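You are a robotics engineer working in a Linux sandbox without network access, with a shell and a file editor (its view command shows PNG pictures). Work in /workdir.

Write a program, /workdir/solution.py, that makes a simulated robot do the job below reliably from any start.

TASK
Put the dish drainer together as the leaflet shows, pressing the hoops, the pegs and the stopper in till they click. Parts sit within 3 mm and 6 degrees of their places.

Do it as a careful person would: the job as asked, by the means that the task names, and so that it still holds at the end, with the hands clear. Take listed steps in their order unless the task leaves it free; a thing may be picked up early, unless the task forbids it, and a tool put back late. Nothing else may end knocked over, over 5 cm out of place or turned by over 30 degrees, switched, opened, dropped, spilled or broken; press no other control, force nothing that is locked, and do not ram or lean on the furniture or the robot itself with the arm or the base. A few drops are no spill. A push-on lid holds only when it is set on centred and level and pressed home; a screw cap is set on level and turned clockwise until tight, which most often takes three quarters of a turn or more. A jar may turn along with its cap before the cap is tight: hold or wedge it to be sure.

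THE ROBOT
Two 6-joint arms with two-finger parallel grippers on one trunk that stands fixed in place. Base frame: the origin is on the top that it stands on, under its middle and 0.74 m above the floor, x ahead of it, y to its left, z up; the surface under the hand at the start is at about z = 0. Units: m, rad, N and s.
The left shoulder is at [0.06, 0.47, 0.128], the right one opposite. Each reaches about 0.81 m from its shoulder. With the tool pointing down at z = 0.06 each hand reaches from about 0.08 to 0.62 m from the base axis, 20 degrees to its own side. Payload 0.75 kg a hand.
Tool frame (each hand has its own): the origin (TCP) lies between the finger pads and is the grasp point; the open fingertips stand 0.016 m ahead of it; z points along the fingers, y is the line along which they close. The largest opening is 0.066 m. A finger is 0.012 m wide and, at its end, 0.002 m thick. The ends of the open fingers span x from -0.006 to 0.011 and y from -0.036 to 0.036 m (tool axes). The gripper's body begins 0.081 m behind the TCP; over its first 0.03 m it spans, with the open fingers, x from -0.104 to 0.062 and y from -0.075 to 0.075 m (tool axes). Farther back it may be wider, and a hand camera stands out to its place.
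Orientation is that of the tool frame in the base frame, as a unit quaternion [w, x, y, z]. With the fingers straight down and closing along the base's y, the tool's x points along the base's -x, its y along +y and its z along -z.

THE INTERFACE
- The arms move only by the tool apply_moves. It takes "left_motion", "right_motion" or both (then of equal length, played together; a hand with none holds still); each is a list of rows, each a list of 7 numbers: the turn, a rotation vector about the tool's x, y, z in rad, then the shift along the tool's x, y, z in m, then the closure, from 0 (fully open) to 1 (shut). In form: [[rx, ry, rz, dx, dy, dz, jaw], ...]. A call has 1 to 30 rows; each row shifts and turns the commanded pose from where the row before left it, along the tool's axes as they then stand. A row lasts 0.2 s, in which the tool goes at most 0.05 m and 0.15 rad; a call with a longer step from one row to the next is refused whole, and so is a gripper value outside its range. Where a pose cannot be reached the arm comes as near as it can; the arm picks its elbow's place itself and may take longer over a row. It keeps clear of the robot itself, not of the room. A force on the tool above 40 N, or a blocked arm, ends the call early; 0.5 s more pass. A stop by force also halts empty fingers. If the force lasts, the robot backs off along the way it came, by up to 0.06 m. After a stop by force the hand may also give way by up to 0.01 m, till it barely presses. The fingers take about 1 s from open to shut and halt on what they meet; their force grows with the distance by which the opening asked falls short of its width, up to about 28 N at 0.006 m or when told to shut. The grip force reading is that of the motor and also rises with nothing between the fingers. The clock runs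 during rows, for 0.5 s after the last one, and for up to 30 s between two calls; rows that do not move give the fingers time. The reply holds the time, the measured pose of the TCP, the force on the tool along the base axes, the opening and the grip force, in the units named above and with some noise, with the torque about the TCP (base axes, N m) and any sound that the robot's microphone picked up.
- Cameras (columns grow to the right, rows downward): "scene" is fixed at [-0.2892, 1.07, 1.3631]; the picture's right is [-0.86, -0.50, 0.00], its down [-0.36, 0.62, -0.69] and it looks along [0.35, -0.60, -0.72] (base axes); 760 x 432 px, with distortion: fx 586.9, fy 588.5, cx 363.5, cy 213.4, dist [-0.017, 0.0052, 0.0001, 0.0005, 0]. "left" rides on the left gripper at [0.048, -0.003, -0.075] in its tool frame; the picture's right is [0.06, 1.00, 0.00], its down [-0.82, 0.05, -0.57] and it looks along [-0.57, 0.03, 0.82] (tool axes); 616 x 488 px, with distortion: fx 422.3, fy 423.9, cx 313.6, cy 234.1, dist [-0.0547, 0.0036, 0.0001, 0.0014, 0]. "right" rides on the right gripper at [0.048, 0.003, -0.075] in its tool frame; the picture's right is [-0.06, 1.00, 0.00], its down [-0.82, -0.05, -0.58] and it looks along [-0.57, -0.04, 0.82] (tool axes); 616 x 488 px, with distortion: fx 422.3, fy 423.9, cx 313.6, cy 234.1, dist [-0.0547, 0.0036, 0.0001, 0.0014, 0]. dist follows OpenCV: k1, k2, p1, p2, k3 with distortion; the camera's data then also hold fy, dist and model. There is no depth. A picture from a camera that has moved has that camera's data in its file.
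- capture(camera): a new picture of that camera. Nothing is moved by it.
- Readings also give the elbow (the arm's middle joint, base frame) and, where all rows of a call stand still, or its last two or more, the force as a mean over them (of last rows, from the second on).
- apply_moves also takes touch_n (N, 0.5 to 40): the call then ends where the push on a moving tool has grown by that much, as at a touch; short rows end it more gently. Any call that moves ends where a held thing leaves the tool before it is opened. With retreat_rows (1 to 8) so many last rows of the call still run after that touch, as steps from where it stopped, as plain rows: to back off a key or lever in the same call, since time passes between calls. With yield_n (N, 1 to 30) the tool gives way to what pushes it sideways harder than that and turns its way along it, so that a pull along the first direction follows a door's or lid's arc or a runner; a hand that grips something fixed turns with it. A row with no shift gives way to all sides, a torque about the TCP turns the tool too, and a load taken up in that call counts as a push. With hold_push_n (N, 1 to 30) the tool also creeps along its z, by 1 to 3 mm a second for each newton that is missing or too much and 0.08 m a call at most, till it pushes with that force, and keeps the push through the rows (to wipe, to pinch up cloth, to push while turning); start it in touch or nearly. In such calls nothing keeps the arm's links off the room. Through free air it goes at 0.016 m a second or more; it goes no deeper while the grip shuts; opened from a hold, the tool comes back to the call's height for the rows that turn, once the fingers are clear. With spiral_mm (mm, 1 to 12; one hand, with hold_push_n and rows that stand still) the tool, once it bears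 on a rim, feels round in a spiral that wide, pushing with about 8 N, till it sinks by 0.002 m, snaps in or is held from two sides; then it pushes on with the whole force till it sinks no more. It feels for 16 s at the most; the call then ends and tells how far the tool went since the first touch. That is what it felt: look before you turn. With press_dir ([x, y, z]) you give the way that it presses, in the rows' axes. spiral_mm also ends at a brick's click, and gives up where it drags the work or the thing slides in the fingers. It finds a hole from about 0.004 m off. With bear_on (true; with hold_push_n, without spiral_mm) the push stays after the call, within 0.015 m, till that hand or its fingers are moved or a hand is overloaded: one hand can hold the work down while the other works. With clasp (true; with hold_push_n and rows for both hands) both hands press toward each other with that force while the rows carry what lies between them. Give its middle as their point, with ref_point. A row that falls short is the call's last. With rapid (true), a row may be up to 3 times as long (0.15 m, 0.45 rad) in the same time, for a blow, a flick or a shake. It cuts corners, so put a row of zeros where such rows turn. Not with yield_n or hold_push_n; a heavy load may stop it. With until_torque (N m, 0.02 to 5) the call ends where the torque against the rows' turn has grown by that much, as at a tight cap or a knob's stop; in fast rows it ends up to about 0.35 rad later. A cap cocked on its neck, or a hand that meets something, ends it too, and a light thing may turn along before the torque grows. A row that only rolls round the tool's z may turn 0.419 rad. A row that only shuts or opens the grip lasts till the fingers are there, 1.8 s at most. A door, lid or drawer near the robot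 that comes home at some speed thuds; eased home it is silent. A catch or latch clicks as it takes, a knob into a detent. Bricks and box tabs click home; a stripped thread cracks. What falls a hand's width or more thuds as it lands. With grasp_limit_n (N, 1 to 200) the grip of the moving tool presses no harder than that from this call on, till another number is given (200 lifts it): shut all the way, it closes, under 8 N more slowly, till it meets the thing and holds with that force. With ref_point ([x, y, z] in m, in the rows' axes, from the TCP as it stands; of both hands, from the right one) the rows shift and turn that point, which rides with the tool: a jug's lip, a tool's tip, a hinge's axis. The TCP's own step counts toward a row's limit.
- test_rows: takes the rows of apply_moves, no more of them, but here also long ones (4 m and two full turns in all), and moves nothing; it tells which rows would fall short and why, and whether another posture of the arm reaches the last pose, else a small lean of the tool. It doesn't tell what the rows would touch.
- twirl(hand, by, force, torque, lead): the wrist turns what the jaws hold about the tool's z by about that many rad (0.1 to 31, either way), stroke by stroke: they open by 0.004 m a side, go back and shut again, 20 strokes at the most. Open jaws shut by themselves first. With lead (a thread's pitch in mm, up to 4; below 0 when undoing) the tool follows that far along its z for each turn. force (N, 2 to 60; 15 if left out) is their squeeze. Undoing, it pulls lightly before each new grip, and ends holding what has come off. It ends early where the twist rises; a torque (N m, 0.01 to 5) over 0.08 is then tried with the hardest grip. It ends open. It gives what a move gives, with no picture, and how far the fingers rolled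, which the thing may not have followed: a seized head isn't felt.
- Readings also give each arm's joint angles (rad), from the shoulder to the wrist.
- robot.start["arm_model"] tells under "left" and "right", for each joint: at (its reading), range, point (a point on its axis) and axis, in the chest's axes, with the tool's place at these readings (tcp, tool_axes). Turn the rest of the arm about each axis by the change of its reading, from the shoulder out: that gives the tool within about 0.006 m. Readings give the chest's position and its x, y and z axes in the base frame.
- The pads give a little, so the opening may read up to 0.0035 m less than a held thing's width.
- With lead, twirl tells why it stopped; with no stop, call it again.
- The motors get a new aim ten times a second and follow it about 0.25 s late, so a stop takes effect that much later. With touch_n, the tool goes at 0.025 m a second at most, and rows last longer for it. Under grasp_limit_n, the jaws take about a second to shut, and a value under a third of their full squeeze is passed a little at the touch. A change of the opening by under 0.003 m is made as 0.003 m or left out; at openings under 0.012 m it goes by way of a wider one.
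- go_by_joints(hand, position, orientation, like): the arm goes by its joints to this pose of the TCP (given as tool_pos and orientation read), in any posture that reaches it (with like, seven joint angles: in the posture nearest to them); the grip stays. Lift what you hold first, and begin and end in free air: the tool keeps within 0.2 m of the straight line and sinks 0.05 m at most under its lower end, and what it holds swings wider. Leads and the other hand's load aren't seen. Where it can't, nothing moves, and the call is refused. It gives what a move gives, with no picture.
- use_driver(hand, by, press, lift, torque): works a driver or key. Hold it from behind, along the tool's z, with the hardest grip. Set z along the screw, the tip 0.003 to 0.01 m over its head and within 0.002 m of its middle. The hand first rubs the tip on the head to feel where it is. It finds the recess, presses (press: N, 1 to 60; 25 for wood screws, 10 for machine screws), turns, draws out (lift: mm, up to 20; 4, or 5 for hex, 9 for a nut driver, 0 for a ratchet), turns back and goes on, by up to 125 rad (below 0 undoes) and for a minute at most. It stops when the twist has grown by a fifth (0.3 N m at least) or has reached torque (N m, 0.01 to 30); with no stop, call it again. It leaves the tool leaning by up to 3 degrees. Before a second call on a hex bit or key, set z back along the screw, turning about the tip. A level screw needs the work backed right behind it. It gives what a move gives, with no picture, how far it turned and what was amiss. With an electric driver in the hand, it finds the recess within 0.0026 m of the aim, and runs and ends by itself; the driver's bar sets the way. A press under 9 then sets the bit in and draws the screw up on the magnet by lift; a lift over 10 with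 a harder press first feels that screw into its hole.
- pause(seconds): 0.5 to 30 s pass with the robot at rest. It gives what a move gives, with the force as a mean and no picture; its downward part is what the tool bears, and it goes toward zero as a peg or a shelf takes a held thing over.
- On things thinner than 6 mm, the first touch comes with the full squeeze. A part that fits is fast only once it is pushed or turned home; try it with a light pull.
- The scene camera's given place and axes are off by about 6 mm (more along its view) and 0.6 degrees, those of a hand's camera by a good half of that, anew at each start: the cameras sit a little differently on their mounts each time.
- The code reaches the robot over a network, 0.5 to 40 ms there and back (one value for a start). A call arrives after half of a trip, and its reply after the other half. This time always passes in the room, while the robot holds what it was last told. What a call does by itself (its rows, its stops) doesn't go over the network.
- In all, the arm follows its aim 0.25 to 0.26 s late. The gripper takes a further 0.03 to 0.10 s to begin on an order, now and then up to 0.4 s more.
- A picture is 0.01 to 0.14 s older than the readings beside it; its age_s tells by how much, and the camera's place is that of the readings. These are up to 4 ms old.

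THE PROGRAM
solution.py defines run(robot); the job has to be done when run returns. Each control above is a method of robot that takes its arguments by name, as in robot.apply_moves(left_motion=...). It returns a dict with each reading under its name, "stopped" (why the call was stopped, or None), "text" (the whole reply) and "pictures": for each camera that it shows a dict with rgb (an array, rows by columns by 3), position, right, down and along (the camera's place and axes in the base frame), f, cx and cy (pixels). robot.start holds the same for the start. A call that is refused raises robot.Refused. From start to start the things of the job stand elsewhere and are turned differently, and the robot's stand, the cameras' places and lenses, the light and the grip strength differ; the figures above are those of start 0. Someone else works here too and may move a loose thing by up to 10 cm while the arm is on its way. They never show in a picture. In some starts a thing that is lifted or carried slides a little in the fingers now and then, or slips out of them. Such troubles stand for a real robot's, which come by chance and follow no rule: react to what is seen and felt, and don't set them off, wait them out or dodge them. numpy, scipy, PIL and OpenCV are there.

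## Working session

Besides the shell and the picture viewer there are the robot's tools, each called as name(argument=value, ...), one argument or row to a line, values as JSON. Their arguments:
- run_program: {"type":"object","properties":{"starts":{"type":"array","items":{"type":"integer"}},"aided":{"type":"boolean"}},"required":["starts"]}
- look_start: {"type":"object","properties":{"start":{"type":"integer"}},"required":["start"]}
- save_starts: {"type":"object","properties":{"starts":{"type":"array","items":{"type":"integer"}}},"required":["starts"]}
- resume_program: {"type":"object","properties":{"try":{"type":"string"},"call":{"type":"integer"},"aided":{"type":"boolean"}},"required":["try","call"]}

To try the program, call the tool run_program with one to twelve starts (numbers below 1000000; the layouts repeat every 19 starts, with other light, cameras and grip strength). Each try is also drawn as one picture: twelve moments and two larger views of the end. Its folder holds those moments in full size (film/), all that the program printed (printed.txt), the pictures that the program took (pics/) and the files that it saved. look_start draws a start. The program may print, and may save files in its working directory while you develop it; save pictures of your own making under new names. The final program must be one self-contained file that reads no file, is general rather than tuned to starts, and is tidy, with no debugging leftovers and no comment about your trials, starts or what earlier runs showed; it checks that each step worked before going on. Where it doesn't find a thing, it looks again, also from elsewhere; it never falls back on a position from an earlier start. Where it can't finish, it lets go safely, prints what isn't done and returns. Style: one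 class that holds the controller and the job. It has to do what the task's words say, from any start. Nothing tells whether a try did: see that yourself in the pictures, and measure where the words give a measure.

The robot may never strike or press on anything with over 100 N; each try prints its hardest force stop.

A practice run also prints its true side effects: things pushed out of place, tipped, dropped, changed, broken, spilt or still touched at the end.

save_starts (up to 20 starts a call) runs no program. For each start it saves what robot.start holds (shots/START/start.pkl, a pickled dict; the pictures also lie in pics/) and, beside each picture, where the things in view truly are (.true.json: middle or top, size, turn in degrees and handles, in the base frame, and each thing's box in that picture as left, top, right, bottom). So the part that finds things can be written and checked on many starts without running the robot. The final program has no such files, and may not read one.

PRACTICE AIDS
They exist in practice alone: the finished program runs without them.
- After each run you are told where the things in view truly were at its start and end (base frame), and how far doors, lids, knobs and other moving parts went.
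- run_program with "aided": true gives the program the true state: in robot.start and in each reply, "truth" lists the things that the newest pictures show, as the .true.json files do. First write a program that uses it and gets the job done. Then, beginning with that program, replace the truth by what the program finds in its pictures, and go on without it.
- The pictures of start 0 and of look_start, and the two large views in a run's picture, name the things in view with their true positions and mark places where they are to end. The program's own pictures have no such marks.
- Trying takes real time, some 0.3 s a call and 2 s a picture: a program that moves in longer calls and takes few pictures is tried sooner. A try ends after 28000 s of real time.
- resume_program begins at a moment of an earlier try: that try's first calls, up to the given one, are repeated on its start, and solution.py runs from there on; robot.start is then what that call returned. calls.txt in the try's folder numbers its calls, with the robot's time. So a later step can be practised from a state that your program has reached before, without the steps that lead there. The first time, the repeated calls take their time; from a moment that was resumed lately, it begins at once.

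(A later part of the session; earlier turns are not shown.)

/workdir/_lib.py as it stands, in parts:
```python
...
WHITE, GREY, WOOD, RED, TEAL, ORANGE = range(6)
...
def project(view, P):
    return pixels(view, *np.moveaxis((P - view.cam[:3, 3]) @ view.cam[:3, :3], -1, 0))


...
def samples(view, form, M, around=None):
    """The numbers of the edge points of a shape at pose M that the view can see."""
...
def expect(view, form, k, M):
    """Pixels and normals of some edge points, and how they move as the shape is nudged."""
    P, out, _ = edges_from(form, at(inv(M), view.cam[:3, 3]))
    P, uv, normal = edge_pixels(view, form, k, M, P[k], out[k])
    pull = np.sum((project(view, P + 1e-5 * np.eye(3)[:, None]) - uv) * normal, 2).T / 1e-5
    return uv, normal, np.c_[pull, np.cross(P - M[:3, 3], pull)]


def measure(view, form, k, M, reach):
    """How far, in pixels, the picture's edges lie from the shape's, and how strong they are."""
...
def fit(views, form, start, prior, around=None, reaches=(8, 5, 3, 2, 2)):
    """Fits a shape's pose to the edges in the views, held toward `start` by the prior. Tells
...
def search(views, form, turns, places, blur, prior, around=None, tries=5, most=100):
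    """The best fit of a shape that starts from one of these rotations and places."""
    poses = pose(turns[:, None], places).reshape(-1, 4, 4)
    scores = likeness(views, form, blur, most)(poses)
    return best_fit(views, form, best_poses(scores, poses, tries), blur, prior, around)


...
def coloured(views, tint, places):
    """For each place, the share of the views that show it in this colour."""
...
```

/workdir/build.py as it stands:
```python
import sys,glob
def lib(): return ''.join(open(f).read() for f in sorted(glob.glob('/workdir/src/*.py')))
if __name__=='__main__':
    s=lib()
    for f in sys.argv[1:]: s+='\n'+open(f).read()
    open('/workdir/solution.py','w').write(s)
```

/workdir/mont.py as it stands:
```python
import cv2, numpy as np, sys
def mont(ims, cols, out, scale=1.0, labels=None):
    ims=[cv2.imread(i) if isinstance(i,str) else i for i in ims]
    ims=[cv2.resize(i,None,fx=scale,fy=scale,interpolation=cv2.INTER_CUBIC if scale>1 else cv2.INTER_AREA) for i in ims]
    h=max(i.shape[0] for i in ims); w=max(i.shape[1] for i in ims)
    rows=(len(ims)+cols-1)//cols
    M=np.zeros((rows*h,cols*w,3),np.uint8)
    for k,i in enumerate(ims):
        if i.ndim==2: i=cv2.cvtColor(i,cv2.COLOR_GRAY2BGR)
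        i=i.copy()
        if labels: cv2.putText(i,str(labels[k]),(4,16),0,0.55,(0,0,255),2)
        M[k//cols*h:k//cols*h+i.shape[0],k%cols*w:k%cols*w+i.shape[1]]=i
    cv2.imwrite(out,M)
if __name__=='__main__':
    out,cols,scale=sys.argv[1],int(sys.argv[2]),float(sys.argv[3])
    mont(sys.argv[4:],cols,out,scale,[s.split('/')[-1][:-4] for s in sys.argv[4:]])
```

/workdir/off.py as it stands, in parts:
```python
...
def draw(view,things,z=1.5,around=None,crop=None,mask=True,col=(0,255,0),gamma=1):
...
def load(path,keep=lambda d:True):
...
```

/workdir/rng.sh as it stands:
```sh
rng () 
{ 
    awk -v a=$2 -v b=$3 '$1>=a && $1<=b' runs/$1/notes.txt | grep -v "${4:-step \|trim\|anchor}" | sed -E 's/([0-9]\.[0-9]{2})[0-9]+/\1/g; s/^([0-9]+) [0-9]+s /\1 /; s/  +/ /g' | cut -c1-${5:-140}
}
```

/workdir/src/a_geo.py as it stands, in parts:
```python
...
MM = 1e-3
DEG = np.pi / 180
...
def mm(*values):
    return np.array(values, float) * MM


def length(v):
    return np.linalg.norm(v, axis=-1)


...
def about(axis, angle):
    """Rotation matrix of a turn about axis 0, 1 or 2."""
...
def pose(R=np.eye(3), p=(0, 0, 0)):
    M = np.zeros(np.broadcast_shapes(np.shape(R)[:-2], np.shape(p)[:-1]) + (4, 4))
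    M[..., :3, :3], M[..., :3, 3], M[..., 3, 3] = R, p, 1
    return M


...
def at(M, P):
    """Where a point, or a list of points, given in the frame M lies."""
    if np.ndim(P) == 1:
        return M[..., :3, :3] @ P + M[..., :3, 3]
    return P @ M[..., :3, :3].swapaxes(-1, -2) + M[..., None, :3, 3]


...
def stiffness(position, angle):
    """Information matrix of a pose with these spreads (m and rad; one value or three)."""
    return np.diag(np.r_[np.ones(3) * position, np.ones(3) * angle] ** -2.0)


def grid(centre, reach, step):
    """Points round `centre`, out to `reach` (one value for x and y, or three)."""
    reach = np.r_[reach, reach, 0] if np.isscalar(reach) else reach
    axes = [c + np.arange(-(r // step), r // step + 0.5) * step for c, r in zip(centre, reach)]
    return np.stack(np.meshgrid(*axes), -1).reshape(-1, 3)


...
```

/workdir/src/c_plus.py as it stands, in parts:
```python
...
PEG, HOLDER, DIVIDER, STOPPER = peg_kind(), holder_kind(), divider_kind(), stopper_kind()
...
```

run_program(
  starts=[21,22,23,24,25,26,27,32,35,38],
)

```text
start 21: the program ran to its end; ended at 1646 s after 815 calls; force stops 0; side effects: none; picture: runs/013_start21/film.png
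truly, at the start (base frame, m): drainer base middle [0.282, 0.068, 0.018], turned 12.0 degrees; cutlery holder middle [0.491, -0.369, 0.054], turned -132.0 degrees; cutlery divider middle [0.293, -0.31, 0.066], turned -90.0 degrees; cutlery holder middle [0.332, -0.408, 0.053], turned -85.0 degrees; cutlery divider middle [0.223, -0.31, 0.066], turned -90.0 degrees; tall plate hoop middle [0.455, 0.369, 0.07], turned -4.0 degrees; tall plate hoop middle [0.411, 0.372, 0.07], turned -4.0 degrees; tall plate hoop middle [0.366, 0.376, 0.07], turned -4.0 degrees; low plate hoop middle [0.321, 0.379, 0.05], turned -4.0 degrees; low plate hoop middle [0.276, 0.382, 0.05], turned -4.0 degrees; low plate hoop middle [0.231, 0.386, 0.05], turned -4.0 degrees; low plate hoop middle [0.186, 0.389, 0.05], turned -4.0 degrees; glass peg middle [0.213, -0.187, 0.062], turned -90.0 degrees; glass peg middle [0.268, -0.187, 0.062], turned -90.0 degrees; glass peg middle [0.323, -0.187, 0.062], turned -90.0 degrees; glass peg middle [0.378, -0.187, 0.062], turned -90.0 degrees
truly, at the end (base frame, m): drainer base middle [0.281, 0.068, 0.018], turned 12.0 degrees; cutlery holder middle [0.41, 0.107, 0.054], turned 12.0 degrees; cutlery divider middle [0.411, 0.107, 0.067], turned 12.0 degrees; cutlery holder middle [0.429, 0.02, 0.054], turned -167.0 degrees; cutlery divider middle [0.43, 0.019, 0.067], turned 13.0 degrees; tall plate hoop middle [0.214, 0.002, 0.081], turned -168.0 degrees; tall plate hoop middle [0.179, -0.005, 0.081], turned 12.0 degrees; tall plate hoop middle [0.145, -0.013, 0.081], turned -168.0 degrees; low plate hoop middle [0.35, 0.031, 0.061], turned 12.0 degrees; low plate hoop middle [0.248, 0.009, 0.061], turned 12.0 degrees; low plate hoop middle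 [0.282, 0.017, 0.061], turned 12.0 degrees; low plate hoop middle [0.316, 0.024, 0.061], turned -168.0 degrees; glass peg middle [0.186, 0.134, 0.073], turned 18.0 degrees; glass peg middle [0.251, 0.148, 0.073], turned 20.0 degrees; glass peg middle [0.315, 0.162, 0.073], turned 20.0 degrees; glass peg middle [0.122, 0.12, 0.073], turned 2.0 degrees
The drainer is put together.
MB 359 cpu 403 calls 815

start 22: the program ran to its end; ended at 1822 s after 876 calls; force stops 0; side effects: none; picture: runs/013_start22/film.png
truly, at the start (base frame, m): drainer base middle [0.34, 0.019, 0.018], turned -86.0 degrees; cutlery holder middle [0.271, -0.462, 0.053], turned -174.0 degrees; cutlery divider middle [0.293, -0.36, 0.066], turned -90.0 degrees; cutlery holder middle [0.377, -0.46, 0.054], turned -12.0 degrees; cutlery divider middle [0.223, -0.36, 0.066], turned -90.0 degrees; tall plate hoop middle [0.464, 0.351, 0.07], turned 6.0 degrees; tall plate hoop middle [0.42, 0.346, 0.07], turned 6.0 degrees; tall plate hoop middle [0.375, 0.342, 0.07], turned 6.0 degrees; low plate hoop middle [0.33, 0.337, 0.05], turned 6.0 degrees; low plate hoop middle [0.285, 0.332, 0.05], turned 6.0 degrees; low plate hoop middle [0.241, 0.328, 0.05], turned 6.0 degrees; low plate hoop middle [0.196, 0.323, 0.05], turned 6.0 degrees; glass peg middle [0.213, -0.237, 0.062], turned -90.0 degrees; glass peg middle [0.268, -0.237, 0.062], turned -90.0 degrees; glass peg middle [0.323, -0.237, 0.062], turned -90.0 degrees; glass peg middle [0.378, -0.237, 0.062], turned -90.0 degrees
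truly, at the end (base frame, m): drainer base middle [0.34, 0.019, 0.018], turned -86.0 degrees; cutlery holder middle [0.272, -0.12, 0.054], turned 94.0 degrees; cutlery divider middle [0.362, -0.113, 0.067], turned -86.0 degrees; cutlery holder middle [0.362, -0.114, 0.054], turned -86.0 degrees; cutlery divider middle [0.272, -0.12, 0.067], turned -86.0 degrees; tall plate hoop middle [0.284, 0.095, 0.081], turned 94.0 degrees; tall plate hoop middle [0.282, 0.13, 0.081], turned 94.0 degrees; tall plate hoop middle [0.28, 0.165, 0.081], turned -86.0 degrees; low plate hoop middle [0.294, -0.045, 0.061], turned -86.0 degrees; low plate hoop middle [0.287, 0.06, 0.061], turned -86.0 degrees; low plate hoop middle [0.289, 0.025, 0.061], turned -86.0 degrees; low plate hoop middle [0.292, -0.01, 0.061], turned 94.0 degrees; glass peg middle [0.415, 0.169, 0.073], turned -136.0 degrees; glass peg middle [0.419, 0.103, 0.073], turned 21.0 degrees; glass peg middle [0.424, 0.038, 0.073], turned 2.0 degrees; glass peg middle [0.428, -0.028, 0.073], turned -73.0 degrees
534 the tall hoop has shifted in the fingers
579 the tall hoop has shifted in the fingers
The drainer is put together.
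MB 361 cpu 454 calls 876

start 23: the program ran to its end; ended at 1639 s after 784 calls; force stops 0; side effects: none; picture: runs/013_start23/film.png
truly, at the start (base frame, m): drainer base middle [0.373, 0.055, 0.018], turned -93.0 degrees; cutlery holder middle [0.486, -0.242, 0.057], turned 80.0 degrees; cutlery divider middle [0.345, -0.314, 0.066], turned -87.0 degrees; cutlery holder middle [0.374, -0.385, 0.057], turned 75.0 degrees; cutlery divider middle [0.275, -0.317, 0.066], turned -87.0 degrees; tall plate hoop middle [0.515, 0.383, 0.07], turned -5.0 degrees; tall plate hoop middle [0.47, 0.387, 0.07], turned -5.0 degrees; tall plate hoop middle [0.426, 0.391, 0.07], turned -5.0 degrees; low plate hoop middle [0.381, 0.395, 0.05], turned -5.0 degrees; low plate hoop middle [0.336, 0.399, 0.05], turned -5.0 degrees; low plate hoop middle [0.291, 0.403, 0.05], turned -5.0 degrees; low plate hoop middle [0.246, 0.407, 0.05], turned -5.0 degrees; glass peg middle [0.259, -0.195, 0.062], turned -87.0 degrees; glass peg middle [0.314, -0.192, 0.062], turned -87.0 degrees; glass peg middle [0.369, -0.189, 0.062], turned -87.0 degrees; glass peg middle [0.424, -0.187, 0.062], turned -87.0 degrees
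truly, at the end (base frame, m): drainer base middle [0.373, 0.055, 0.018], turned -93.0 degrees; cutlery holder middle [0.379, -0.08, 0.054], turned -93.0 degrees; cutlery divider middle [0.379, -0.079, 0.067], turned 86.0 degrees; cutlery holder middle [0.288, -0.076, 0.054], turned -93.0 degrees; cutlery divider middle [0.287, -0.076, 0.067], turned -93.0 degrees; tall plate hoop middle [0.327, 0.137, 0.081], turned -93.0 degrees; tall plate hoop middle [0.329, 0.172, 0.081], turned 87.0 degrees; tall plate hoop middle [0.331, 0.207, 0.081], turned -93.0 degrees; low plate hoop middle [0.32, -0.003, 0.061], turned -93.0 degrees; low plate hoop middle [0.325, 0.102, 0.061], turned 87.0 degrees; low plate hoop middle [0.323, 0.067, 0.061], turned 87.0 degrees; low plate hoop middle [0.322, 0.032, 0.061], turned -93.0 degrees; glass peg middle [0.465, 0.195, 0.073], turned 17.0 degrees; glass peg middle [0.462, 0.129, 0.073], turned -4.0 degrees; glass peg middle [0.458, 0.063, 0.073], turned 14.0 degrees; glass peg middle [0.455, -0.003, 0.073], turned -5.0 degrees
The drainer is put together.
MB 360 cpu 392 calls 784

start 24: the program ran to its end; ended at 1628 s after 782 calls; force stops 0; side effects: none; picture: runs/013_start24/film.png
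truly, at the start (base frame, m): drainer base middle [0.378, 0.081, 0.018], turned -91.0 degrees; cutlery holder middle [0.513, -0.224, 0.057], turned 133.0 degrees; cutlery divider middle [0.343, -0.31, 0.066], turned -90.0 degrees; cutlery holder middle [0.306, -0.408, 0.054], turned 104.0 degrees; cutlery divider middle [0.273, -0.31, 0.066], turned -90.0 degrees; tall plate hoop middle [0.503, 0.396, 0.07], turned -4.0 degrees; tall plate hoop middle [0.458, 0.399, 0.07], turned -4.0 degrees; tall plate hoop middle [0.413, 0.402, 0.07], turned -4.0 degrees; low plate hoop middle [0.368, 0.406, 0.05], turned -4.0 degrees; low plate hoop middle [0.323, 0.409, 0.05], turned -4.0 degrees; low plate hoop middle [0.278, 0.412, 0.05], turned -4.0 degrees; low plate hoop middle [0.233, 0.415, 0.05], turned -4.0 degrees; glass peg middle [0.263, -0.187, 0.062], turned -90.0 degrees; glass peg middle [0.318, -0.187, 0.062], turned -90.0 degrees; glass peg middle [0.373, -0.187, 0.062], turned -90.0 degrees; glass peg middle [0.428, -0.187, 0.062], turned -90.0 degrees
truly, at the end (base frame, m): drainer base middle [0.378, 0.081, 0.018], turned -91.0 degrees; cutlery holder middle [0.387, -0.053, 0.054], turned -91.0 degrees; cutlery divider middle [0.388, -0.053, 0.067], turned 88.0 degrees; cutlery holder middle [0.297, -0.051, 0.054], turned -91.0 degrees; cutlery divider middle [0.297, -0.051, 0.067], turned -91.0 degrees; tall plate hoop middle [0.33, 0.162, 0.081], turned -91.0 degrees; tall plate hoop middle [0.331, 0.232, 0.081], turned -91.0 degrees; tall plate hoop middle [0.33, 0.197, 0.081], turned 89.0 degrees; low plate hoop middle [0.326, 0.022, 0.061], turned 89.0 degrees; low plate hoop middle [0.329, 0.127, 0.061], turned 89.0 degrees; low plate hoop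 middle [0.328, 0.092, 0.061], turned -91.0 degrees; low plate hoop middle [0.327, 0.057, 0.061], turned 89.0 degrees; glass peg middle [0.466, 0.224, 0.073], turned -2.0 degrees; glass peg middle [0.465, 0.158, 0.073], turned -2.0 degrees; glass peg middle [0.463, 0.092, 0.073], turned -6.0 degrees; glass peg middle [0.461, 0.026, 0.073], turned -4.0 degrees
408 the low hoop has shifted in the fingers
454 the low hoop has shifted in the fingers
The drainer is put together.
MB 384 cpu 410 calls 782

start 25: the program ran to its end; ended at 1744 s after 834 calls; force stops 0; side effects: none; picture: runs/013_start25/film.png
truly, at the start (base frame, m): drainer base middle [0.255, 0.068, 0.018], turned 83.0 degrees; cutlery holder middle [0.452, -0.297, 0.057], turned 112.0 degrees; cutlery divider middle [0.3, -0.353, 0.066], turned -81.0 degrees; cutlery holder middle [0.358, -0.327, 0.057], turned 110.0 degrees; cutlery divider middle [0.231, -0.364, 0.066], turned -81.0 degrees; tall plate hoop middle [0.466, 0.402, 0.07], turned 5.0 degrees; tall plate hoop middle [0.421, 0.398, 0.07], turned 5.0 degrees; tall plate hoop middle [0.377, 0.393, 0.07], turned 5.0 degrees; low plate hoop middle [0.332, 0.389, 0.05], turned 5.0 degrees; low plate hoop middle [0.287, 0.385, 0.05], turned 5.0 degrees; low plate hoop middle [0.242, 0.381, 0.05], turned 5.0 degrees; low plate hoop middle [0.197, 0.376, 0.05], turned 5.0 degrees; glass peg middle [0.203, -0.244, 0.062], turned -81.0 degrees; glass peg middle [0.257, -0.235, 0.062], turned -81.0 degrees; glass peg middle [0.311, -0.227, 0.062], turned -81.0 degrees; glass peg middle [0.366, -0.219, 0.062], turned -81.0 degrees
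truly, at the end (base frame, m): drainer base middle [0.255, 0.068, 0.018], turned 83.0 degrees; cutlery holder middle [0.348, 0.193, 0.054], turned 84.0 degrees; cutlery divider middle [0.259, 0.203, 0.067], turned -96.0 degrees; cutlery holder middle [0.259, 0.203, 0.054], turned 84.0 degrees; cutlery divider middle [0.348, 0.193, 0.067], turned 84.0 degrees; tall plate hoop middle [0.287, -0.086, 0.081], turned 83.0 degrees; tall plate hoop middle [0.291, -0.052, 0.081], turned 83.0 degrees; tall plate hoop middle [0.295, -0.017, 0.081], turned 83.0 degrees; low plate hoop middle [0.312, 0.122, 0.061], turned -97.0 degrees; low plate hoop middle [0.299, 0.018, 0.061], turned -96.0 degrees; low plate hoop middle [0.303, 0.053, 0.061], turned -97.0 degrees; low plate hoop middle [0.308, 0.087, 0.061], turned -97.0 degrees; glass peg middle [0.177, 0.131, 0.073], turned -166.0 degrees; glass peg middle [0.169, 0.066, 0.073], turned -168.0 degrees; glass peg middle [0.153, -0.065, 0.073], turned 113.0 degrees; glass peg middle [0.161, 0.0, 0.073], turned 113.0 degrees
742 the divider is not where it was
The drainer is put together.
MB 361 cpu 405 calls 834

start 26: the program ran to its end; ended at 1984 s after 978 calls; force stops 0; side effects: none; picture: runs/013_start26/film.png
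truly, at the start (base frame, m): drainer base middle [0.295, 0.059, 0.018], turned -25.0 degrees; cutlery holder middle [0.508, -0.285, 0.057], turned -65.0 degrees; cutlery divider middle [0.339, -0.325, 0.066], turned -89.0 degrees; cutlery holder middle [0.407, -0.358, 0.057], turned -100.0 degrees; cutlery divider middle [0.269, -0.326, 0.066], turned -89.0 degrees; tall plate hoop middle [0.497, 0.391, 0.07], turned -1.0 degrees; tall plate hoop middle [0.452, 0.391, 0.07], turned -1.0 degrees; tall plate hoop middle [0.407, 0.392, 0.07], turned -1.0 degrees; low plate hoop middle [0.362, 0.392, 0.05], turned -1.0 degrees; low plate hoop middle [0.317, 0.393, 0.05], turned -1.0 degrees; low plate hoop middle [0.272, 0.393, 0.05], turned -1.0 degrees; low plate hoop middle [0.227, 0.394, 0.05], turned -1.0 degrees; glass peg middle [0.257, -0.203, 0.062], turned -89.0 degrees; glass peg middle [0.312, -0.202, 0.062], turned -89.0 degrees; glass peg middle [0.367, -0.201, 0.062], turned -89.0 degrees; glass peg middle [0.422, -0.201, 0.062], turned -89.0 degrees
truly, at the end (base frame, m): drainer base middle [0.295, 0.059, 0.018], turned -25.0 degrees; cutlery holder middle [0.422, 0.014, 0.054], turned -25.0 degrees; cutlery divider middle [0.385, -0.068, 0.067], turned -25.0 degrees; cutlery holder middle [0.385, -0.069, 0.054], turned -25.0 degrees; cutlery divider middle [0.423, 0.014, 0.067], turned 155.0 degrees; tall plate hoop middle [0.201, 0.047, 0.081], turned 155.0 degrees; tall plate hoop middle [0.17, 0.062, 0.081], turned 155.0 degrees; tall plate hoop middle [0.138, 0.076, 0.081], turned 155.0 degrees; low plate hoop middle [0.297, 0.003, 0.061], turned 155.0 degrees; low plate hoop middle [0.233, 0.032, 0.061], turned -25.0 degrees; low plate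 hoop middle [0.328, -0.012, 0.061], turned 155.0 degrees; low plate hoop middle [0.265, 0.017, 0.061], turned -25.0 degrees; glass peg middle [0.199, 0.197, 0.073], turned 22.0 degrees; glass peg middle [0.259, 0.169, 0.073], turned 43.0 degrees; glass peg middle [0.319, 0.141, 0.073], turned 21.0 degrees; glass peg middle [0.379, 0.113, 0.073], turned 2.0 degrees
412 the left arm was stopped: stopped in row 7 (left hand): the 
413 low hoop
488 the low hoop has shifted in the fingers
611 the left arm was stopped: stopped in row 5 (left hand): the 
612 tall hoop
727 the tall hoop has shifted in the fingers
The drainer is put together.
MB 360 cpu 501 calls 978

start 27: the program ran to its end; ended at 2348 s after 1014 calls; force stops 0; side effects: none; picture: runs/013_start27/film.png
truly, at the start (base frame, m): drainer base middle [0.381, 0.073, 0.018], turned -86.0 degrees; cutlery holder middle [0.5, -0.258, 0.057], turned 62.0 degrees; cutlery divider middle [0.333, -0.316, 0.066], turned -93.0 degrees; cutlery holder middle [0.49, -0.374, 0.057], turned -108.0 degrees; cutlery divider middle [0.263, -0.312, 0.066], turned -93.0 degrees; tall plate hoop middle [0.503, 0.371, 0.07], turned -7.0 degrees; tall plate hoop middle [0.459, 0.376, 0.07], turned -7.0 degrees; tall plate hoop middle [0.414, 0.381, 0.07], turned -7.0 degrees; low plate hoop middle [0.369, 0.386, 0.05], turned -7.0 degrees; low plate hoop middle [0.325, 0.392, 0.05], turned -7.0 degrees; low plate hoop middle [0.28, 0.397, 0.05], turned -7.0 degrees; low plate hoop middle [0.235, 0.402, 0.05], turned -7.0 degrees; glass peg middle [0.26, -0.189, 0.062], turned -93.0 degrees; glass peg middle [0.315, -0.192, 0.062], turned -93.0 degrees; glass peg middle [0.37, -0.195, 0.062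], turned -93.0 degrees; glass peg middle [0.425, -0.198, 0.062], turned -93.0 degrees
truly, at the end (base frame, m): drainer base middle [0.381, 0.073, 0.018], turned -86.0 degrees; cutlery holder middle [0.313, -0.066, 0.054], turned 94.0 degrees; cutlery divider middle [0.401, -0.059, 0.067], turned 94.0 degrees; cutlery holder middle [0.402, -0.06, 0.054], turned 94.0 degrees; cutlery divider middle [0.313, -0.065, 0.067], turned 94.0 degrees; tall plate hoop middle [0.325, 0.15, 0.081], turned -86.0 degrees; tall plate hoop middle [0.323, 0.185, 0.081], turned 94.0 degrees; tall plate hoop middle [0.321, 0.22, 0.081], turned -86.0 degrees; low plate hoop middle [0.335, 0.01, 0.061], turned -86.0 degrees; low plate hoop middle [0.328, 0.115, 0.061], turned 94.0 degrees; low plate hoop middle [0.33, 0.08, 0.061], turned 94.0 degrees; low plate hoop middle [0.332, 0.045, 0.061], turned -86.0 degrees; glass peg middle [0.456, 0.224, 0.073], turned 23.0 degrees; glass peg middle [0.46, 0.158, 0.073], turned -17.0 degrees; glass peg middle [0.464, 0.092, 0.073], turned 2.0 degrees; glass peg middle [0.469, 0.026, 0.073], turned -22.0 degrees
890 the divider has shifted in the fingers
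The drainer is put together.
MB 365 cpu 900 calls 1014

start 32: the program ran to its end; ended at 1626 s after 798 calls; force stops 0; side effects: none; picture: runs/013_start32/film.png
truly, at the start (base frame, m): drainer base middle [0.392, 0.048, 0.018], turned -89.0 degrees; cutlery holder middle [0.421, -0.272, 0.057], turned -8.0 degrees; cutlery divider middle [0.334, -0.31, 0.066], turned -92.0 degrees; cutlery holder middle [0.267, -0.41, 0.054], turned 24.0 degrees; cutlery divider middle [0.264, -0.308, 0.066], turned -92.0 degrees; tall plate hoop middle [0.5, 0.376, 0.07], turned -3.0 degrees; tall plate hoop middle [0.455, 0.378, 0.07], turned -3.0 degrees; tall plate hoop middle [0.41, 0.38, 0.07], turned -3.0 degrees; low plate hoop middle [0.365, 0.383, 0.05], turned -3.0 degrees; low plate hoop middle [0.32, 0.385, 0.05], turned -3.0 degrees; low plate hoop middle [0.275, 0.387, 0.05], turned -3.0 degrees; low plate hoop middle [0.23, 0.389, 0.05], turned -3.0 degrees; glass peg middle [0.258, -0.185, 0.062], turned -92.0 degrees; glass peg middle [0.313, -0.186, 0.062], turned -92.0 degrees; glass peg middle [0.368, -0.188, 0.062], turned -92.0 degrees; glass peg middle [0.423, -0.19, 0.062], turned -92.0 degrees
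truly, at the end (base frame, m): drainer base middle [0.392, 0.048, 0.018], turned -89.0 degrees; cutlery holder middle [0.406, -0.086, 0.054], turned 91.0 degrees; cutlery divider middle [0.405, -0.085, 0.067], turned 91.0 degrees; cutlery holder middle [0.316, -0.087, 0.054], turned 90.0 degrees; cutlery divider middle [0.316, -0.087, 0.067], turned -90.0 degrees; tall plate hoop middle [0.341, 0.162, 0.081], turned -89.0 degrees; tall plate hoop middle [0.341, 0.127, 0.081], turned 91.0 degrees; tall plate hoop middle [0.34, 0.197, 0.081], turned -90.0 degrees; low plate hoop middle [0.343, -0.013, 0.061], turned -89.0 degrees; low plate hoop middle [0.342, 0.092, 0.061], turned 91.0 degrees; low plate hoop middle [0.342, 0.057, 0.061], turned 91.0 degrees; low plate hoop middle [0.343, 0.022, 0.061], turned 91.0 degrees; glass peg middle [0.476, 0.194, 0.073], turned 0.0 degrees; glass peg middle [0.476, 0.128, 0.073], turned -20.0 degrees; glass peg middle [0.477, 0.062, 0.073], turned 19.0 degrees; glass peg middle [0.478, -0.004, 0.073], turned -2.0 degrees
The drainer is put together.
MB 361 cpu 392 calls 798

start 35: the program ran to its end; ended at 2804 s after 1083 calls; force stops 0; side effects: none; picture: runs/013_start35/film.png
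truly, at the start (base frame, m): drainer base middle [0.303, 0.067, 0.018], turned -19.0 degrees; cutlery holder middle [0.413, -0.321, 0.057], turned -131.0 degrees; cutlery divider middle [0.346, -0.308, 0.066], turned -87.0 degrees; cutlery holder middle [0.51, -0.372, 0.057], turned 178.0 degrees; cutlery divider middle [0.276, -0.311, 0.066], turned -87.0 degrees; tall plate hoop middle [0.502, 0.406, 0.07], turned 5.0 degrees; tall plate hoop middle [0.457, 0.403, 0.07], turned 5.0 degrees; tall plate hoop middle [0.413, 0.399, 0.07], turned 5.0 degrees; low plate hoop middle [0.368, 0.395, 0.05], turned 5.0 degrees; low plate hoop middle [0.323, 0.392, 0.05], turned 5.0 degrees; low plate hoop middle [0.278, 0.388, 0.05], turned 5.0 degrees; low plate hoop middle [0.233, 0.384, 0.05], turned 5.0 degrees; glass peg middle [0.261, -0.189, 0.062], turned -87.0 degrees; glass peg middle [0.316, -0.186, 0.062], turned -87.0 degrees; glass peg middle [0.371, -0.184, 0.062], turned -87.0 degrees; glass peg middle [0.426, -0.181, 0.062], turned -87.0 degrees
truly, at the end (base frame, m): drainer base middle [0.303, 0.067, 0.018], turned -19.0 degrees; cutlery holder middle [0.435, 0.034, 0.054], turned 161.0 degrees; cutlery divider middle [0.435, 0.034, 0.067], turned 161.0 degrees; cutlery holder middle [0.161, -0.195, 0.036], turned -89.0 degrees; cutlery divider middle [0.276, -0.313, 0.066], turned -87.0 degrees; tall plate hoop middle [0.211, 0.045, 0.081], turned -19.0 degrees; tall plate hoop middle [0.178, 0.056, 0.081], turned 161.0 degrees; tall plate hoop middle [0.145, 0.068, 0.081], turned 161.0 degrees; low plate hoop middle [0.344, 0.0, 0.061], turned 161.0 degrees; low plate hoop middle [0.244, 0.034, 0.061], turned -19.0 degrees; low plate hoop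 middle [0.31, 0.011, 0.061], turned 161.0 degrees; glass peg middle [0.193, 0.194, 0.073], turned 9.0 degrees; glass peg middle [0.256, 0.173, 0.073], turned 50.0 degrees; glass peg middle [0.318, 0.151, 0.073], turned 30.0 degrees; glass peg middle [0.38, 0.13, 0.073], turned 30.0 degrees; drain stopper middle [0.461, 0.111, 0.023], turned 11.0 degrees
630 the holder does not show in the fingers
635 the holder does not show in the fingers
640 the holder does not show in the fingers
645 the holder does not show in the fingers
844 no holder is to be seen
906 no holder is to be seen
1081 no holder is to be seen
Not in place: holder, divider
MB 367 cpu 1140 calls 1083

start 38: the program ran to its end; ended at 1737 s after 843 calls; force stops 0; side effects: none; picture: runs/013_start38/film.png
truly, at the start (base frame, m): drainer base middle [0.387, 0.067, 0.018], turned -94.0 degrees; cutlery holder middle [0.324, -0.41, 0.054], turned 9.0 degrees; cutlery divider middle [0.343, -0.31, 0.066], turned -90.0 degrees; cutlery holder middle [0.445, -0.321, 0.057], turned 139.0 degrees; cutlery divider middle [0.273, -0.31, 0.066], turned -90.0 degrees; tall plate hoop middle [0.492, 0.39, 0.07], turned -8.0 degrees; tall plate hoop middle [0.448, 0.397, 0.07], turned -8.0 degrees; tall plate hoop middle [0.403, 0.403, 0.07], turned -8.0 degrees; low plate hoop middle [0.359, 0.409, 0.05], turned -8.0 degrees; low plate hoop middle [0.314, 0.415, 0.05], turned -8.0 degrees; low plate hoop middle [0.269, 0.422, 0.05], turned -8.0 degrees; low plate hoop middle [0.225, 0.428, 0.05], turned -8.0 degrees; glass peg middle [0.263, -0.187, 0.062], turned -90.0 degrees; glass peg middle [0.318, -0.187, 0.062], turned -90.0 degrees; glass peg middle [0.373, -0.187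, 0.062], turned -90.0 degrees; glass peg middle [0.428, -0.187, 0.062], turned -90.0 degrees
truly, at the end (base frame, m): drainer base middle [0.387, 0.068, 0.018], turned -94.0 degrees; cutlery holder middle [0.3, -0.061, 0.054], turned -94.0 degrees; cutlery divider middle [0.301, -0.06, 0.067], turned -94.0 degrees; cutlery holder middle [0.389, -0.068, 0.054], turned 85.0 degrees; tall plate hoop middle [0.345, 0.186, 0.081], turned 86.0 degrees; tall plate hoop middle [0.342, 0.151, 0.081], turned 86.0 degrees; tall plate hoop middle [0.347, 0.221, 0.081], turned -94.0 degrees; low plate hoop middle [0.333, 0.011, 0.061], turned 86.0 degrees; low plate hoop middle [0.34, 0.116, 0.061], turned 86.0 degrees; low plate hoop middle [0.337, 0.081, 0.061], turned 86.0 degrees; low plate hoop middle [0.335, 0.046, 0.061], turned -94.0 degrees; glass peg middle [0.481, 0.207, 0.073], turned -9.0 degrees; glass peg middle [0.477, 0.141, 0.073], turned -4.0 degrees; glass peg middle [0.472, 0.075, 0.073], turned -7.0 degrees; glass peg middle [0.468, 0.009, 0.073], turned -25.0 degrees; drain stopper middle [0.47, -0.073, 0.023], turned -172.0 degrees
316 the low hoop is not where it was
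613 the holder is not where it was
673 the holder has shifted in the fingers
700 the divider is not where it was
The drainer is put together.
MB 383 cpu 498 calls 843
```

```bash
cd /workdir && . rng.sh; rng 013_start35 608 680 'step \|trim\|fixture' 130 | head -70; cat t28.py; grep -H leaflet runs/013*/notes.txt | cut -c6-90; grep -c blocked runs/013*/notes.txt | tr '\n' ' '
```

```text
608 press 0.82 [-1.4 -1.9 6.3] [-0.74 0.74 0.47 2.84 -1.74 -0.69] 53.0 [ 0.35 -0.03 -0.68 0.1 0.19 -0.11]
609 press 0.82 [ -7.5 -10.8 6.6] [-1.23 3.98 -6.78 2.78 6.8 -0.21] 53.0 [ 0.27 -0.29 -0.68 -0.13 0.31 -0.05]
610 press 0.72 [-7.2 -9.7 12.4] [-1.19 2.65 -3.33 3.4 2.57 -2.38] 53.0 [ 0.39 -0.14 -0.78 -0.01 0.23 -0.01]
614 anchor 151 0.66 [ 0.03 -0.58 -0.14 -0.04 0.27 -0.01]
614 refit holder 88 0.9 [ 0.35 -0.54 0.53 0.31 -0.21 -0.11]
614 check [ 0.35 -0.54 0.53 0.31 -0.21 -0.11]
614 ===== holder 13
614 pick holder right 1.59 w54 at [ 0. 21.06 -26.94] tilt 135 
620 refit holder 39 0.85 [ 0.14 -0.79 -1.04 1.08 -0.48 0.7 ]
621 near 3.60 0.10
622 near 2.33 -0.23
623 near 2.44 0.15
623 at grip 66.0 [ 0.5 -0.53 -0.31 -0.01 0.13 0.13]
624 shut 53.0 54.0 29.8 [ 0.3 -0.24 -0.61 0.02 0.16 0.05]
625 pass left 1.4 w54 at [ 0. 1.3 27.25] tilt 30
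628 anchor 52 0.52 [ 0.51 -0.19 0.17 -0.06 -0.06 -0.04]
630 anchor 35 0.58 [-0.05 -0.09 0.16 -0.05 -0.05 -0.02]
630 refit holder 115 0.51 [-0.92 -1.37 -0.22 1.08 0.27 -0.64]
630 SETBACK the holder does not show in the fingers
630 ===== holder 13
630 pass left 1.4 w54 at [ 0. 1.3 27.25] tilt 30
633 anchor 25 0.76 [ 0.42 -0.14 -0.02 -0.04 0.02 -0.02]
635 anchor 17 0.77 [ 0.39 -0.11 0.05 -0.01 -0.02 0.05]
635 refit holder 102 0.47 [-0.13 -0.97 -0.79 0.78 0.43 -0.81]
635 SETBACK the holder does not show in the fingers
635 ===== holder 13
635 pass left 1.4 w54 at [ 0. 1.3 27.25] tilt 30
638 anchor 56 0.5 [ 0.46 -0.4 0.1 -0.1 -0.02 0.24]
640 anchor 57 0.71 [ 0.29 -0.17 0.25 -0.06 -0.09 0.02]
640 refit holder 107 0.49 [-0.15 -0.8 -0.22 1.07 0.14 -0.7 ]
640 SETBACK the holder does not show in the fingers
640 ===== holder 13
640 pass left 1.4 w54 at [ 0. 1.3 27.25] tilt 30
643 anchor 125 0.6 [ 0.51 0.18 0.35 -0.17 -0. -0.05]
645 anchor 185 0.76 [ 0.29 0.07 -0.18 -0.11 0.15 0. ]
645 refit holder 100 0.45 [-0.84 0.88 0.72 -0.07 0.22 -1.08]
645 SETBACK the holder does not show in the fingers
645 ===== holder 13
663 anchor 140 0.79 [-0.36 0.54 0.31 0.07 -0.13 -0.02]
663 anchor 7 0.58 [ 0.06 0.4 0.1 -0.03 -0. 0.03]
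663 anchor 55 0.73 [ 0.02 0.6 0.24 -0.02 0. -0. ]
663 anchor 106 0.73 [ 0.04 0.47 0.28 0. -0.05 0.03]
663 anchor 102 0.86 [ 0.1 -0.02 0.13 0.04 -0.04 -0.01]
663 refit divider 237 0.93 [-0.66 -2.13 -0.36 0.06 -0.01 0.76]
663 refit divider 106 0.92 [-0.17 -1.5 0.03 0.22 0.07 1.67]
663 hunt holder 236 0.5 [ 160.5 -193.19 37.24]
673 anchor 0 0.0 [0. 0. 0. 0. 0. 0.]
673 anchor 147 0.58 [-0.04 0.39 -0.26 -0.09 -0.15 -0.14]
673 anchor 59 0.56 [-0.28 0.26 -0.19 0.02 0.05 0.12]
673 anchor 48 0.46 [-0.31 0.31 0.39 -0.09 -0. 0.02]
673 anchor 132 0.55 [ 0.38 -0.23 -0.11 -0.19 0.06 0.04]
673 refit divider 175 0.81 [-0.49 0.99 -2.39 -0.76 -0.31 0.39]
673 refit divider 219 0.83 [-0.84 0.16 -1.14 -0.1 -0.04 -0.68]
673 hunt holder 192 0.54 [ 293.73 -148.14 29.16]
from off import *
K={k.name:k for k in KINDS}
def at_call(run,ns,z=1.0):
    L=load(f'runs/{run}',lambda d:d['n'] in ns); out=[]
    for v in L['V']:
        v.cam=v.anchored; im=draw(v,[(K[n].form,P) for n,P in v.parts],z,None,None,False); cv2.putText(im,f'{run[4:]} {v.n}',(3,15),0,.5,(255,255,255),1); out.append(im)
    return out
if __name__=='__main__':
    ims=[]
    for a in sys.argv[1:]:
        run,ns=a.split(':'); ims+=at_call(run,[int(n) for n in ns.split(',')])
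    mont(ims,2,'v/x.png',1)
013_start21/notes.txt:44 193s leaflet 77 0.9166666666666666 [0.51 0.07 0.  ]
013_start22/notes.txt:44 205s leaflet 204 0.9026548672566371 [0.5 0.  0. ]
013_start23/notes.txt:47 180s leaflet 111 0.9910714285714286 [0.56 0.04 0.  ]
013_start24/notes.txt:46 196s leaflet 174 0.9613259668508287 [0.55 0.06 0.  ]
013_start25/notes.txt:43 187s leaflet 72 0.8888888888888888 [0.5  0.05 0.  ]
013_start26/notes.txt:44 191s leaflet 73 0.9864864864864865 [0.55 0.01 0.  ]
013_start27/notes.txt:45 185s leaflet 128 0.9411764705882353 [0.55 0.06 0.  ]
013_start32/notes.txt:44 186s leaflet 206 0.8408163265306122 [0.55 0.06 0.  ]
013_start35/notes.txt:44 183s leaflet 92 0.736 [0.55 0.12 0.  ]
013_start35/notes.txt:51 209s leaflet 226 0.8692307692307693 [0.55 0.12 0.  ]
013_start38/notes.txt:43 181s leaflet 147 0.8166666666666667 [0.54 0.07 0.  ]
runs/013_start21/notes.txt:0 runs/013_start22/notes.txt:2 runs/013_start23/notes.txt:1 runs/013_start24/notes.txt:0 runs/013_start25/notes.txt:2 runs/013_start26/notes.txt:3 runs/013_start27/notes.txt:2 runs/013_start32/notes.txt:0 runs/013_start35/notes.txt:0 runs/013_start38/notes.txt:1 
```

```bash
cd /workdir && grep "hunt holder" runs/013_start35/notes.txt | sed -E 's/ +/ /g' | cut -c1-70 | tr '\n' ';'; cat > l6.py <<'E'
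from off import *
L=load('runs/013_start35',lambda d:d['n'] in (628,630) or 650<d['n']<=663)
print([v.n for v in L['V']])
ims=[]
for v in L['V'][:6]:
    v.cam=v.anchored; im=draw(v,[(HOLDER.form,P) for n,P in v.parts if n=='holder'],1,None,None,False); ims.append(im)
mont(ims,3,'v/x.png',1)
E
python3 l6.py
```

```text
79 564s hunt holder 535 0.81 [ 413.09 -317.19 57.58];79 771s hunt holder 277 0.8 [ 510.75 -367.93 57.63];85 1059s hunt holder 762 0.82 [ 412.84 -317.18 57.58];91 1211s hunt holder 339 0.96 [ 510.49 -368.13 57.51];663 2503s hunt holder 236 0.5 [ 160.5 -193.19 37.24];673 2563s hunt holder 192 0.54 [ 293.73 -148.14 29.16];683 2607s hunt holder 147 0.62 [396.5 -51.44 27.09];699 2702s hunt holder 147 0.55 [ 484.02 -332.7 0.62];711 2747s hunt holder 191 0.55 [211.75 -18.66 77.03];717 2784s hunt holder 150 0.52 [183.12 22.06 42.36];729 2829s hunt holder 328 0.62 [ 263.92 -333.61 26.67];743 2874s hunt holder 223 0.67 [ 160.18 -189.74 36.49];752 2917s hunt holder 337 0.55 [ 160.16 -192.77 36.5 ];766 2956s hunt holder 268 0.55 [ 465.97 -163.08 52.75];774 2993s hunt holder 293 0.43 [ 465. -161. 54.73];788 3037s hunt holder 181 0.49 [164.71 67.82 38.28];800 3080s hunt holder 137 0.68 [453.13 100.64 11.33];810 3120s hunt holder 171 0.56 [203.81 187.8 8.34];820 3159s hunt holder 160 0.43 [462.99 366.18 30.01];832 3205s hunt holder 146 0.42 [480.69 411.28 24.17];844 3250s hunt holder 143 0.43 [283.49 298.1 35.28];921 3403s hunt holder 61 0.74 [407.41 -49.61 1.53];935 3457s hunt holder 99 0.58 [ 331.58 -342.91 -8.52];947 3508s hunt holder 142 0.68 [404.99 -46.12 14.41];959 3561s hunt holder 159 0.53 [ 480. -339.26 12.72];971 3606s hunt holder 261 0.46 [ 160.37 -192.53 37.17];983 3646s hunt holder 129 0.39 [ 160.55 -194.13 37.13];998 3701s hunt holder 206 0.47 [ 335.57 -164.97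 61.49];1008 3746s hunt holder 169 0.43 [ 404.89 -159.12 59.82];1020 3791s hunt holder 139 0.42 [288.68 -55.16 60.13];1032 3838s hunt holder 119 0.7 [453.22 101.72 12.21];1044 3881s hunt holder 185 0.45 [192.83 184.89 41.9 ];1056 3924s hunt holder 182 0.5 [204.93 187.47 44.62];1069 3969s hunt holder 140 0.44 [480.7 409.52 23.68];1081 4014s hunt holder 145 0.41 [269.34 302.28 68.46];[628, 630, 655, 657, 659, 661, 663]
```

View /workdir/v/x.png

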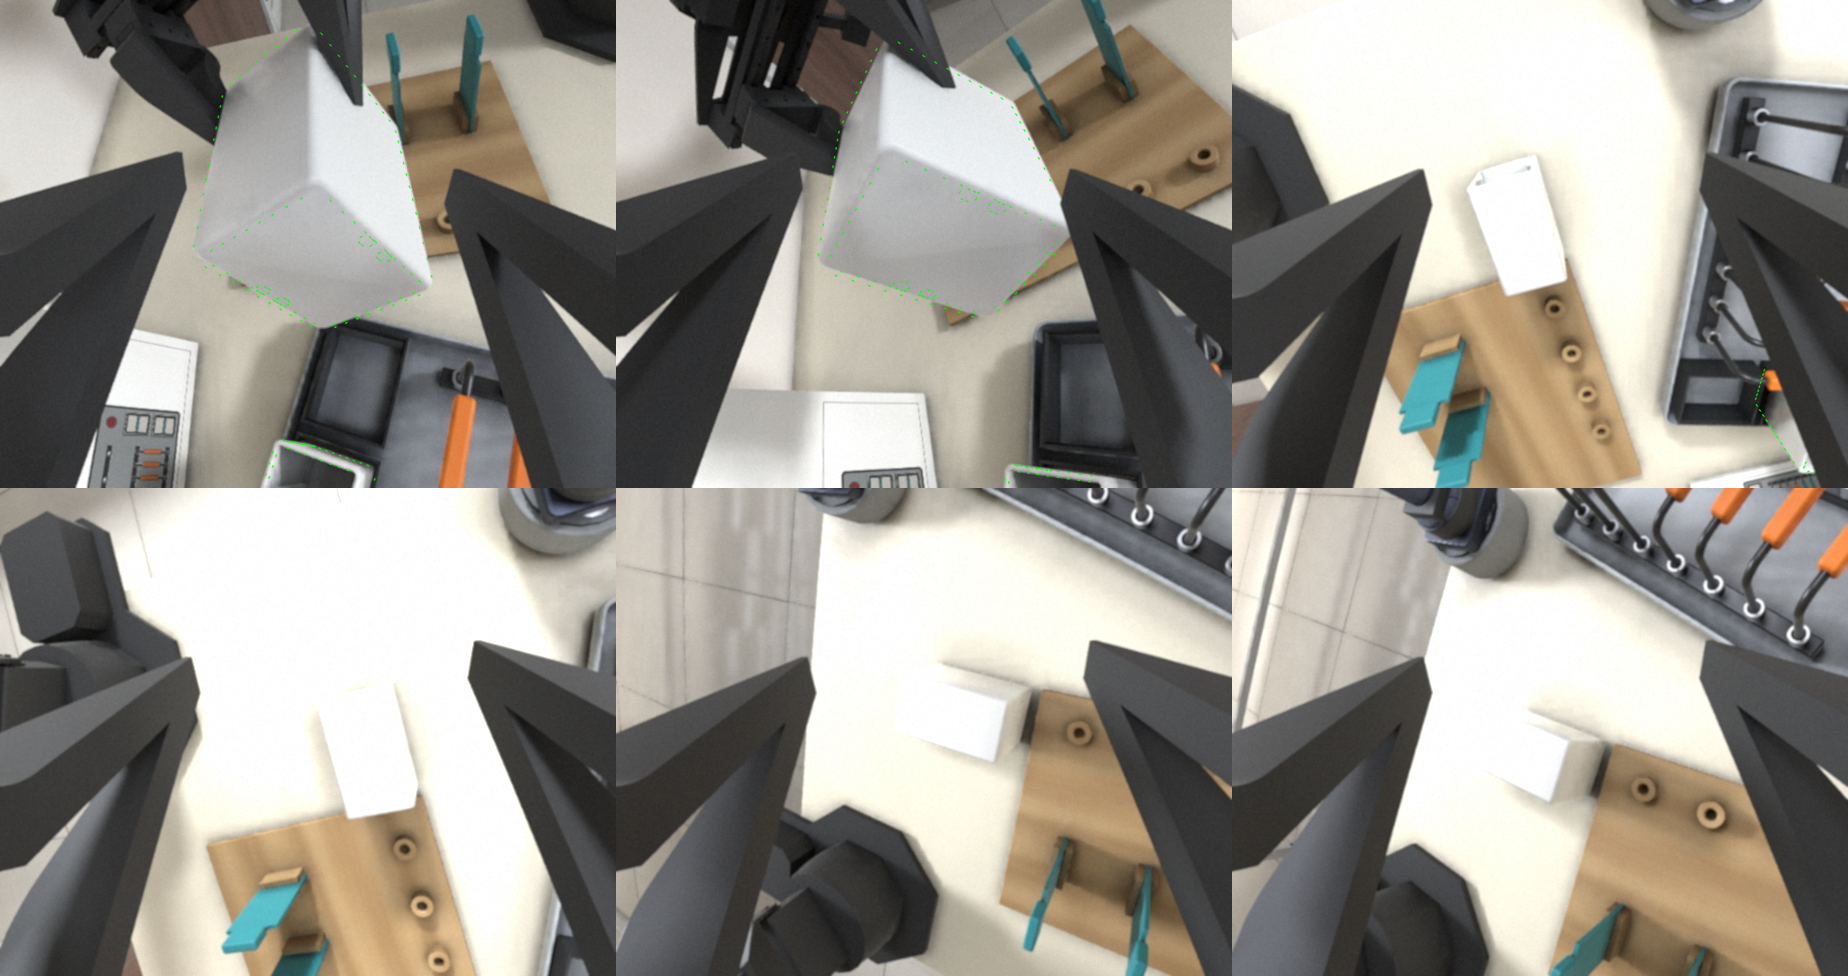

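```bash
cd /workdir && python3 -c "
import pickle
t=pickle.load(open('truth19.pkl','rb'))
print([x['tilt'] for k in t for x in t[k] if 'holder' in x['name']])"; cat > l7.py <<'E'
from off import *
import re
E=HOLDER.form.edges; inner=(length(E[:,9:12])==0)
print(inner.sum(),len(E),(E[inner,13]==GREY).sum())
def rate(views,M):
    out=[]
    for sel in (inner&(E[:,13]==WHITE),inner&(E[:,13]==GREY),~inner):
        g=n=0
        for v in views:
            k=samples(v,HOLDER.form,M); k=k[sel[k]]
            if len(k):
                o,s,J=measure(v,HOLDER.form,k,M,2); g+=((s>2.5)&(abs(o)<1)).sum(); n+=len(k)
        out.append('%d/%d'%(g,n))
    return out
FL=pose(about(0,np.pi))
if __name__=='__main__':
  for r in sorted(glob.glob('runs/013*')):
    H=[int(l.split()[0]) for l in open(r+'/notes.txt') if 'found holder' in l][:4]
    L=load(r,lambda d:H[0]-12<d['n']<=H[-1])
    P=[d for d in L['views'] if d['n']>H[-1]+12][0]['parts']
    for (n,M),a,b in zip([p for p in P if p[0]=='holder'],H[1:3],H[2:4]):
        if M[2,2]<0: M=M@FL
        near=[v for v in L['V'] if a<v.n<=b]; far=[v for v in L['V'] if v.n<=H[0]]
        for v in near: v.cam=v.anchored
        print(r[9:],'near',rate(near,M),'far',rate(far,M))
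  L=load('runs/013_start35',lambda d:625<d['n']<=663)
  for v in L['V']:
    v.cam=v.anchored
    if v.n<650: M=[h for h in v.held if h][0][1]
    else: continue
    M=fit([v],HOLDER.form,M@FL,stiffness(2*MM,2*DEG)).pose@FL
    print(v.n,'closed',rate([v],M))
E
python3 l7.py
```

```text
[10, 0, 0, 0, 9, 14, 10, 10, 0, 0, 0, 12, 0, 0, 0, 0, 0, 0, 15, 0, 12, 10, 0, 0, 0, 0, 9, 0, 13, 10, 0, 0, 0, 0, 0, 0, 0]
60 228 24
start21 near ['54/99', '35/63', '124/172'] far ['115/133', '60/84', '205/242']
start21 near ['86/108', '41/72', '146/180'] far ['90/115', '54/72', '204/229']
start22 near ['0/0', '0/0', '0/0'] far ['3/42', '4/36', '12/109']
start22 near ['117/149', '68/101', '274/427'] far ['25/40', '17/32', '49/109']
start23 near ['48/97', '42/72', '123/168'] far ['152/161', '93/108', '246/268']
start23 near ['75/102', '36/60', '139/164'] far ['95/102', '37/49', '178/193']
start24 near ['72/92', '43/66', '145/164'] far ['104/153', '68/105', '217/248']
start24 near ['87/92', '29/72', '159/167'] far ['36/43', '22/24', '105/110']
start25 near ['96/102', '65/72', '153/172'] far ['143/162', '97/108', '263/279']
start25 near ['96/103', '66/72', '157/173'] far ['108/114', '50/63', '187/215']
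start26 near ['90/99', '66/72', '160/167'] far ['160/171', '118/120', '277/282']
start26 near ['59/86', '55/72', '146/156'] far ['79/93', '57/60', '163/169']
start27 near ['45/92', '14/64', '50/163'] far ['83/131', '22/84', '92/256']
start27 near ['137/207', '86/139', '368/473'] far ['35/111', '26/72', '102/212']
start32 near ['84/108', '47/72', '157/179'] far ['132/132', '61/84', '219/241']
start32 near ['56/96', '62/72', '138/163'] far ['112/126', '79/81', '211/223']
start35 near ['58/108', '52/72', '153/171'] far ['115/166', '75/108', '246/277']
start35 near ['45/102', '13/72', '161/172'] far ['41/63', '23/44', '143/163']
start38 near ['71/99', '42/72', '168/172'] far ['149/174', '95/118', '281/289']
start38 near ['70/100', '44/72', '152/169'] far ['129/149', '82/108', '243/265']
628 closed ['1/36', '0/24', '47/60']
630 closed ['1/36', '0/24', '52/56']
633 closed ['0/31', '0/24', '48/55']
635 closed ['2/32', '0/24', '53/56']
638 closed ['3/30', '0/20', '44/54']
640 closed ['4/36', '0/24', '58/60']
643 closed ['2/30', '0/24', '50/55']
645 closed ['3/36', '0/24', '57/60']
```

```bash
cd /workdir && cat > l8.py <<'E'
from l7 import *
def stats(v,M):
    k=samples(v,HOLDER.form,M); o,s,J=measure(v,HOLDER.form,k,M,2); g=(s>2.5)&(abs(o)<1); uv=expect(v,HOLDER.form,k,M)[0].round().astype(int)
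    c=v.smooth[uv[:,1],uv[:,0]].min(1)
    body=at(M,(HOLDER.patch+HOLDER.patch.mean(0))/2)
    return '%d/%d'%(g.sum(),len(g)),'missed level',np.percentile(c[~g],(10,30,50,70,90)).round(),'str',np.percentile(s[~g],(30,50,70,90)).round(1),'col %.2f'%(coloured([v],WHITE,body).mean()*1.5)
if __name__=='__main__':
  L=load('runs/013_start35',lambda d:85<d['n']<=91 or 650<d['n']<=663)
  M=[p for n,p in [d for d in L['views'] if d['n']>110][0]['parts'] if n=='holder'][1]@FL
  ims=[]
  for v in L['V']: v.cam=v.anchored
  for v in L['V'][:3]:
    print(v.n,*stats(v,M)); c=project(v,M[:3,3]); ims.append(draw(v,[],1.5,None,(c[0]-130,c[1]-130,260,260),False))
  V=L['V'][3:]
  f=search(V,HOLDER.form,about(2,np.arange(0,360,5)*DEG)@about(0,np.pi/2),grid(mm(160.5,-193,36),.004,.002),4,stiffness(2*MM,2*DEG)); print(f.hits,f.share)
  for v in V: print(v.n,*stats(v,f.pose))
  mont(ims,3,'v/x.png',1)
E
python3 l8.py
```

```text
60 228 24
87 67/118 missed level [183. 190. 206. 237. 254.] str [11.8 20.8 29.6 53.2] col 0.29
89 76/120 missed level [194. 208. 221. 246. 254.] str [ 0.  11.7 19.3 42.3] col 0.19
91 76/108 missed level [203. 224. 252. 254. 254.] str [ 0.   4.5 30.1 52.5] col 0.50
242 0.5020746887966805
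655 48/62 missed level [247. 251. 253. 253. 253.] str [12.  13.3 13.9 15.5] col 1.00
657 42/60 missed level [239. 253. 253. 254. 255.] str [0.  0.  1.9 9.5] col 1.00
659 61/120 missed level [160. 177. 179. 239. 254.] str [ 1.7  2.3  4.5 10.4] col 1.00
661 48/120 missed level [148. 158. 167. 225. 254.] str [ 0.   0.8  4.3 12.5] col 1.00
663 42/120 missed level [ 93. 135. 157. 178. 254.] str [ 0.   0.8 10.  13.9] col 1.00
```

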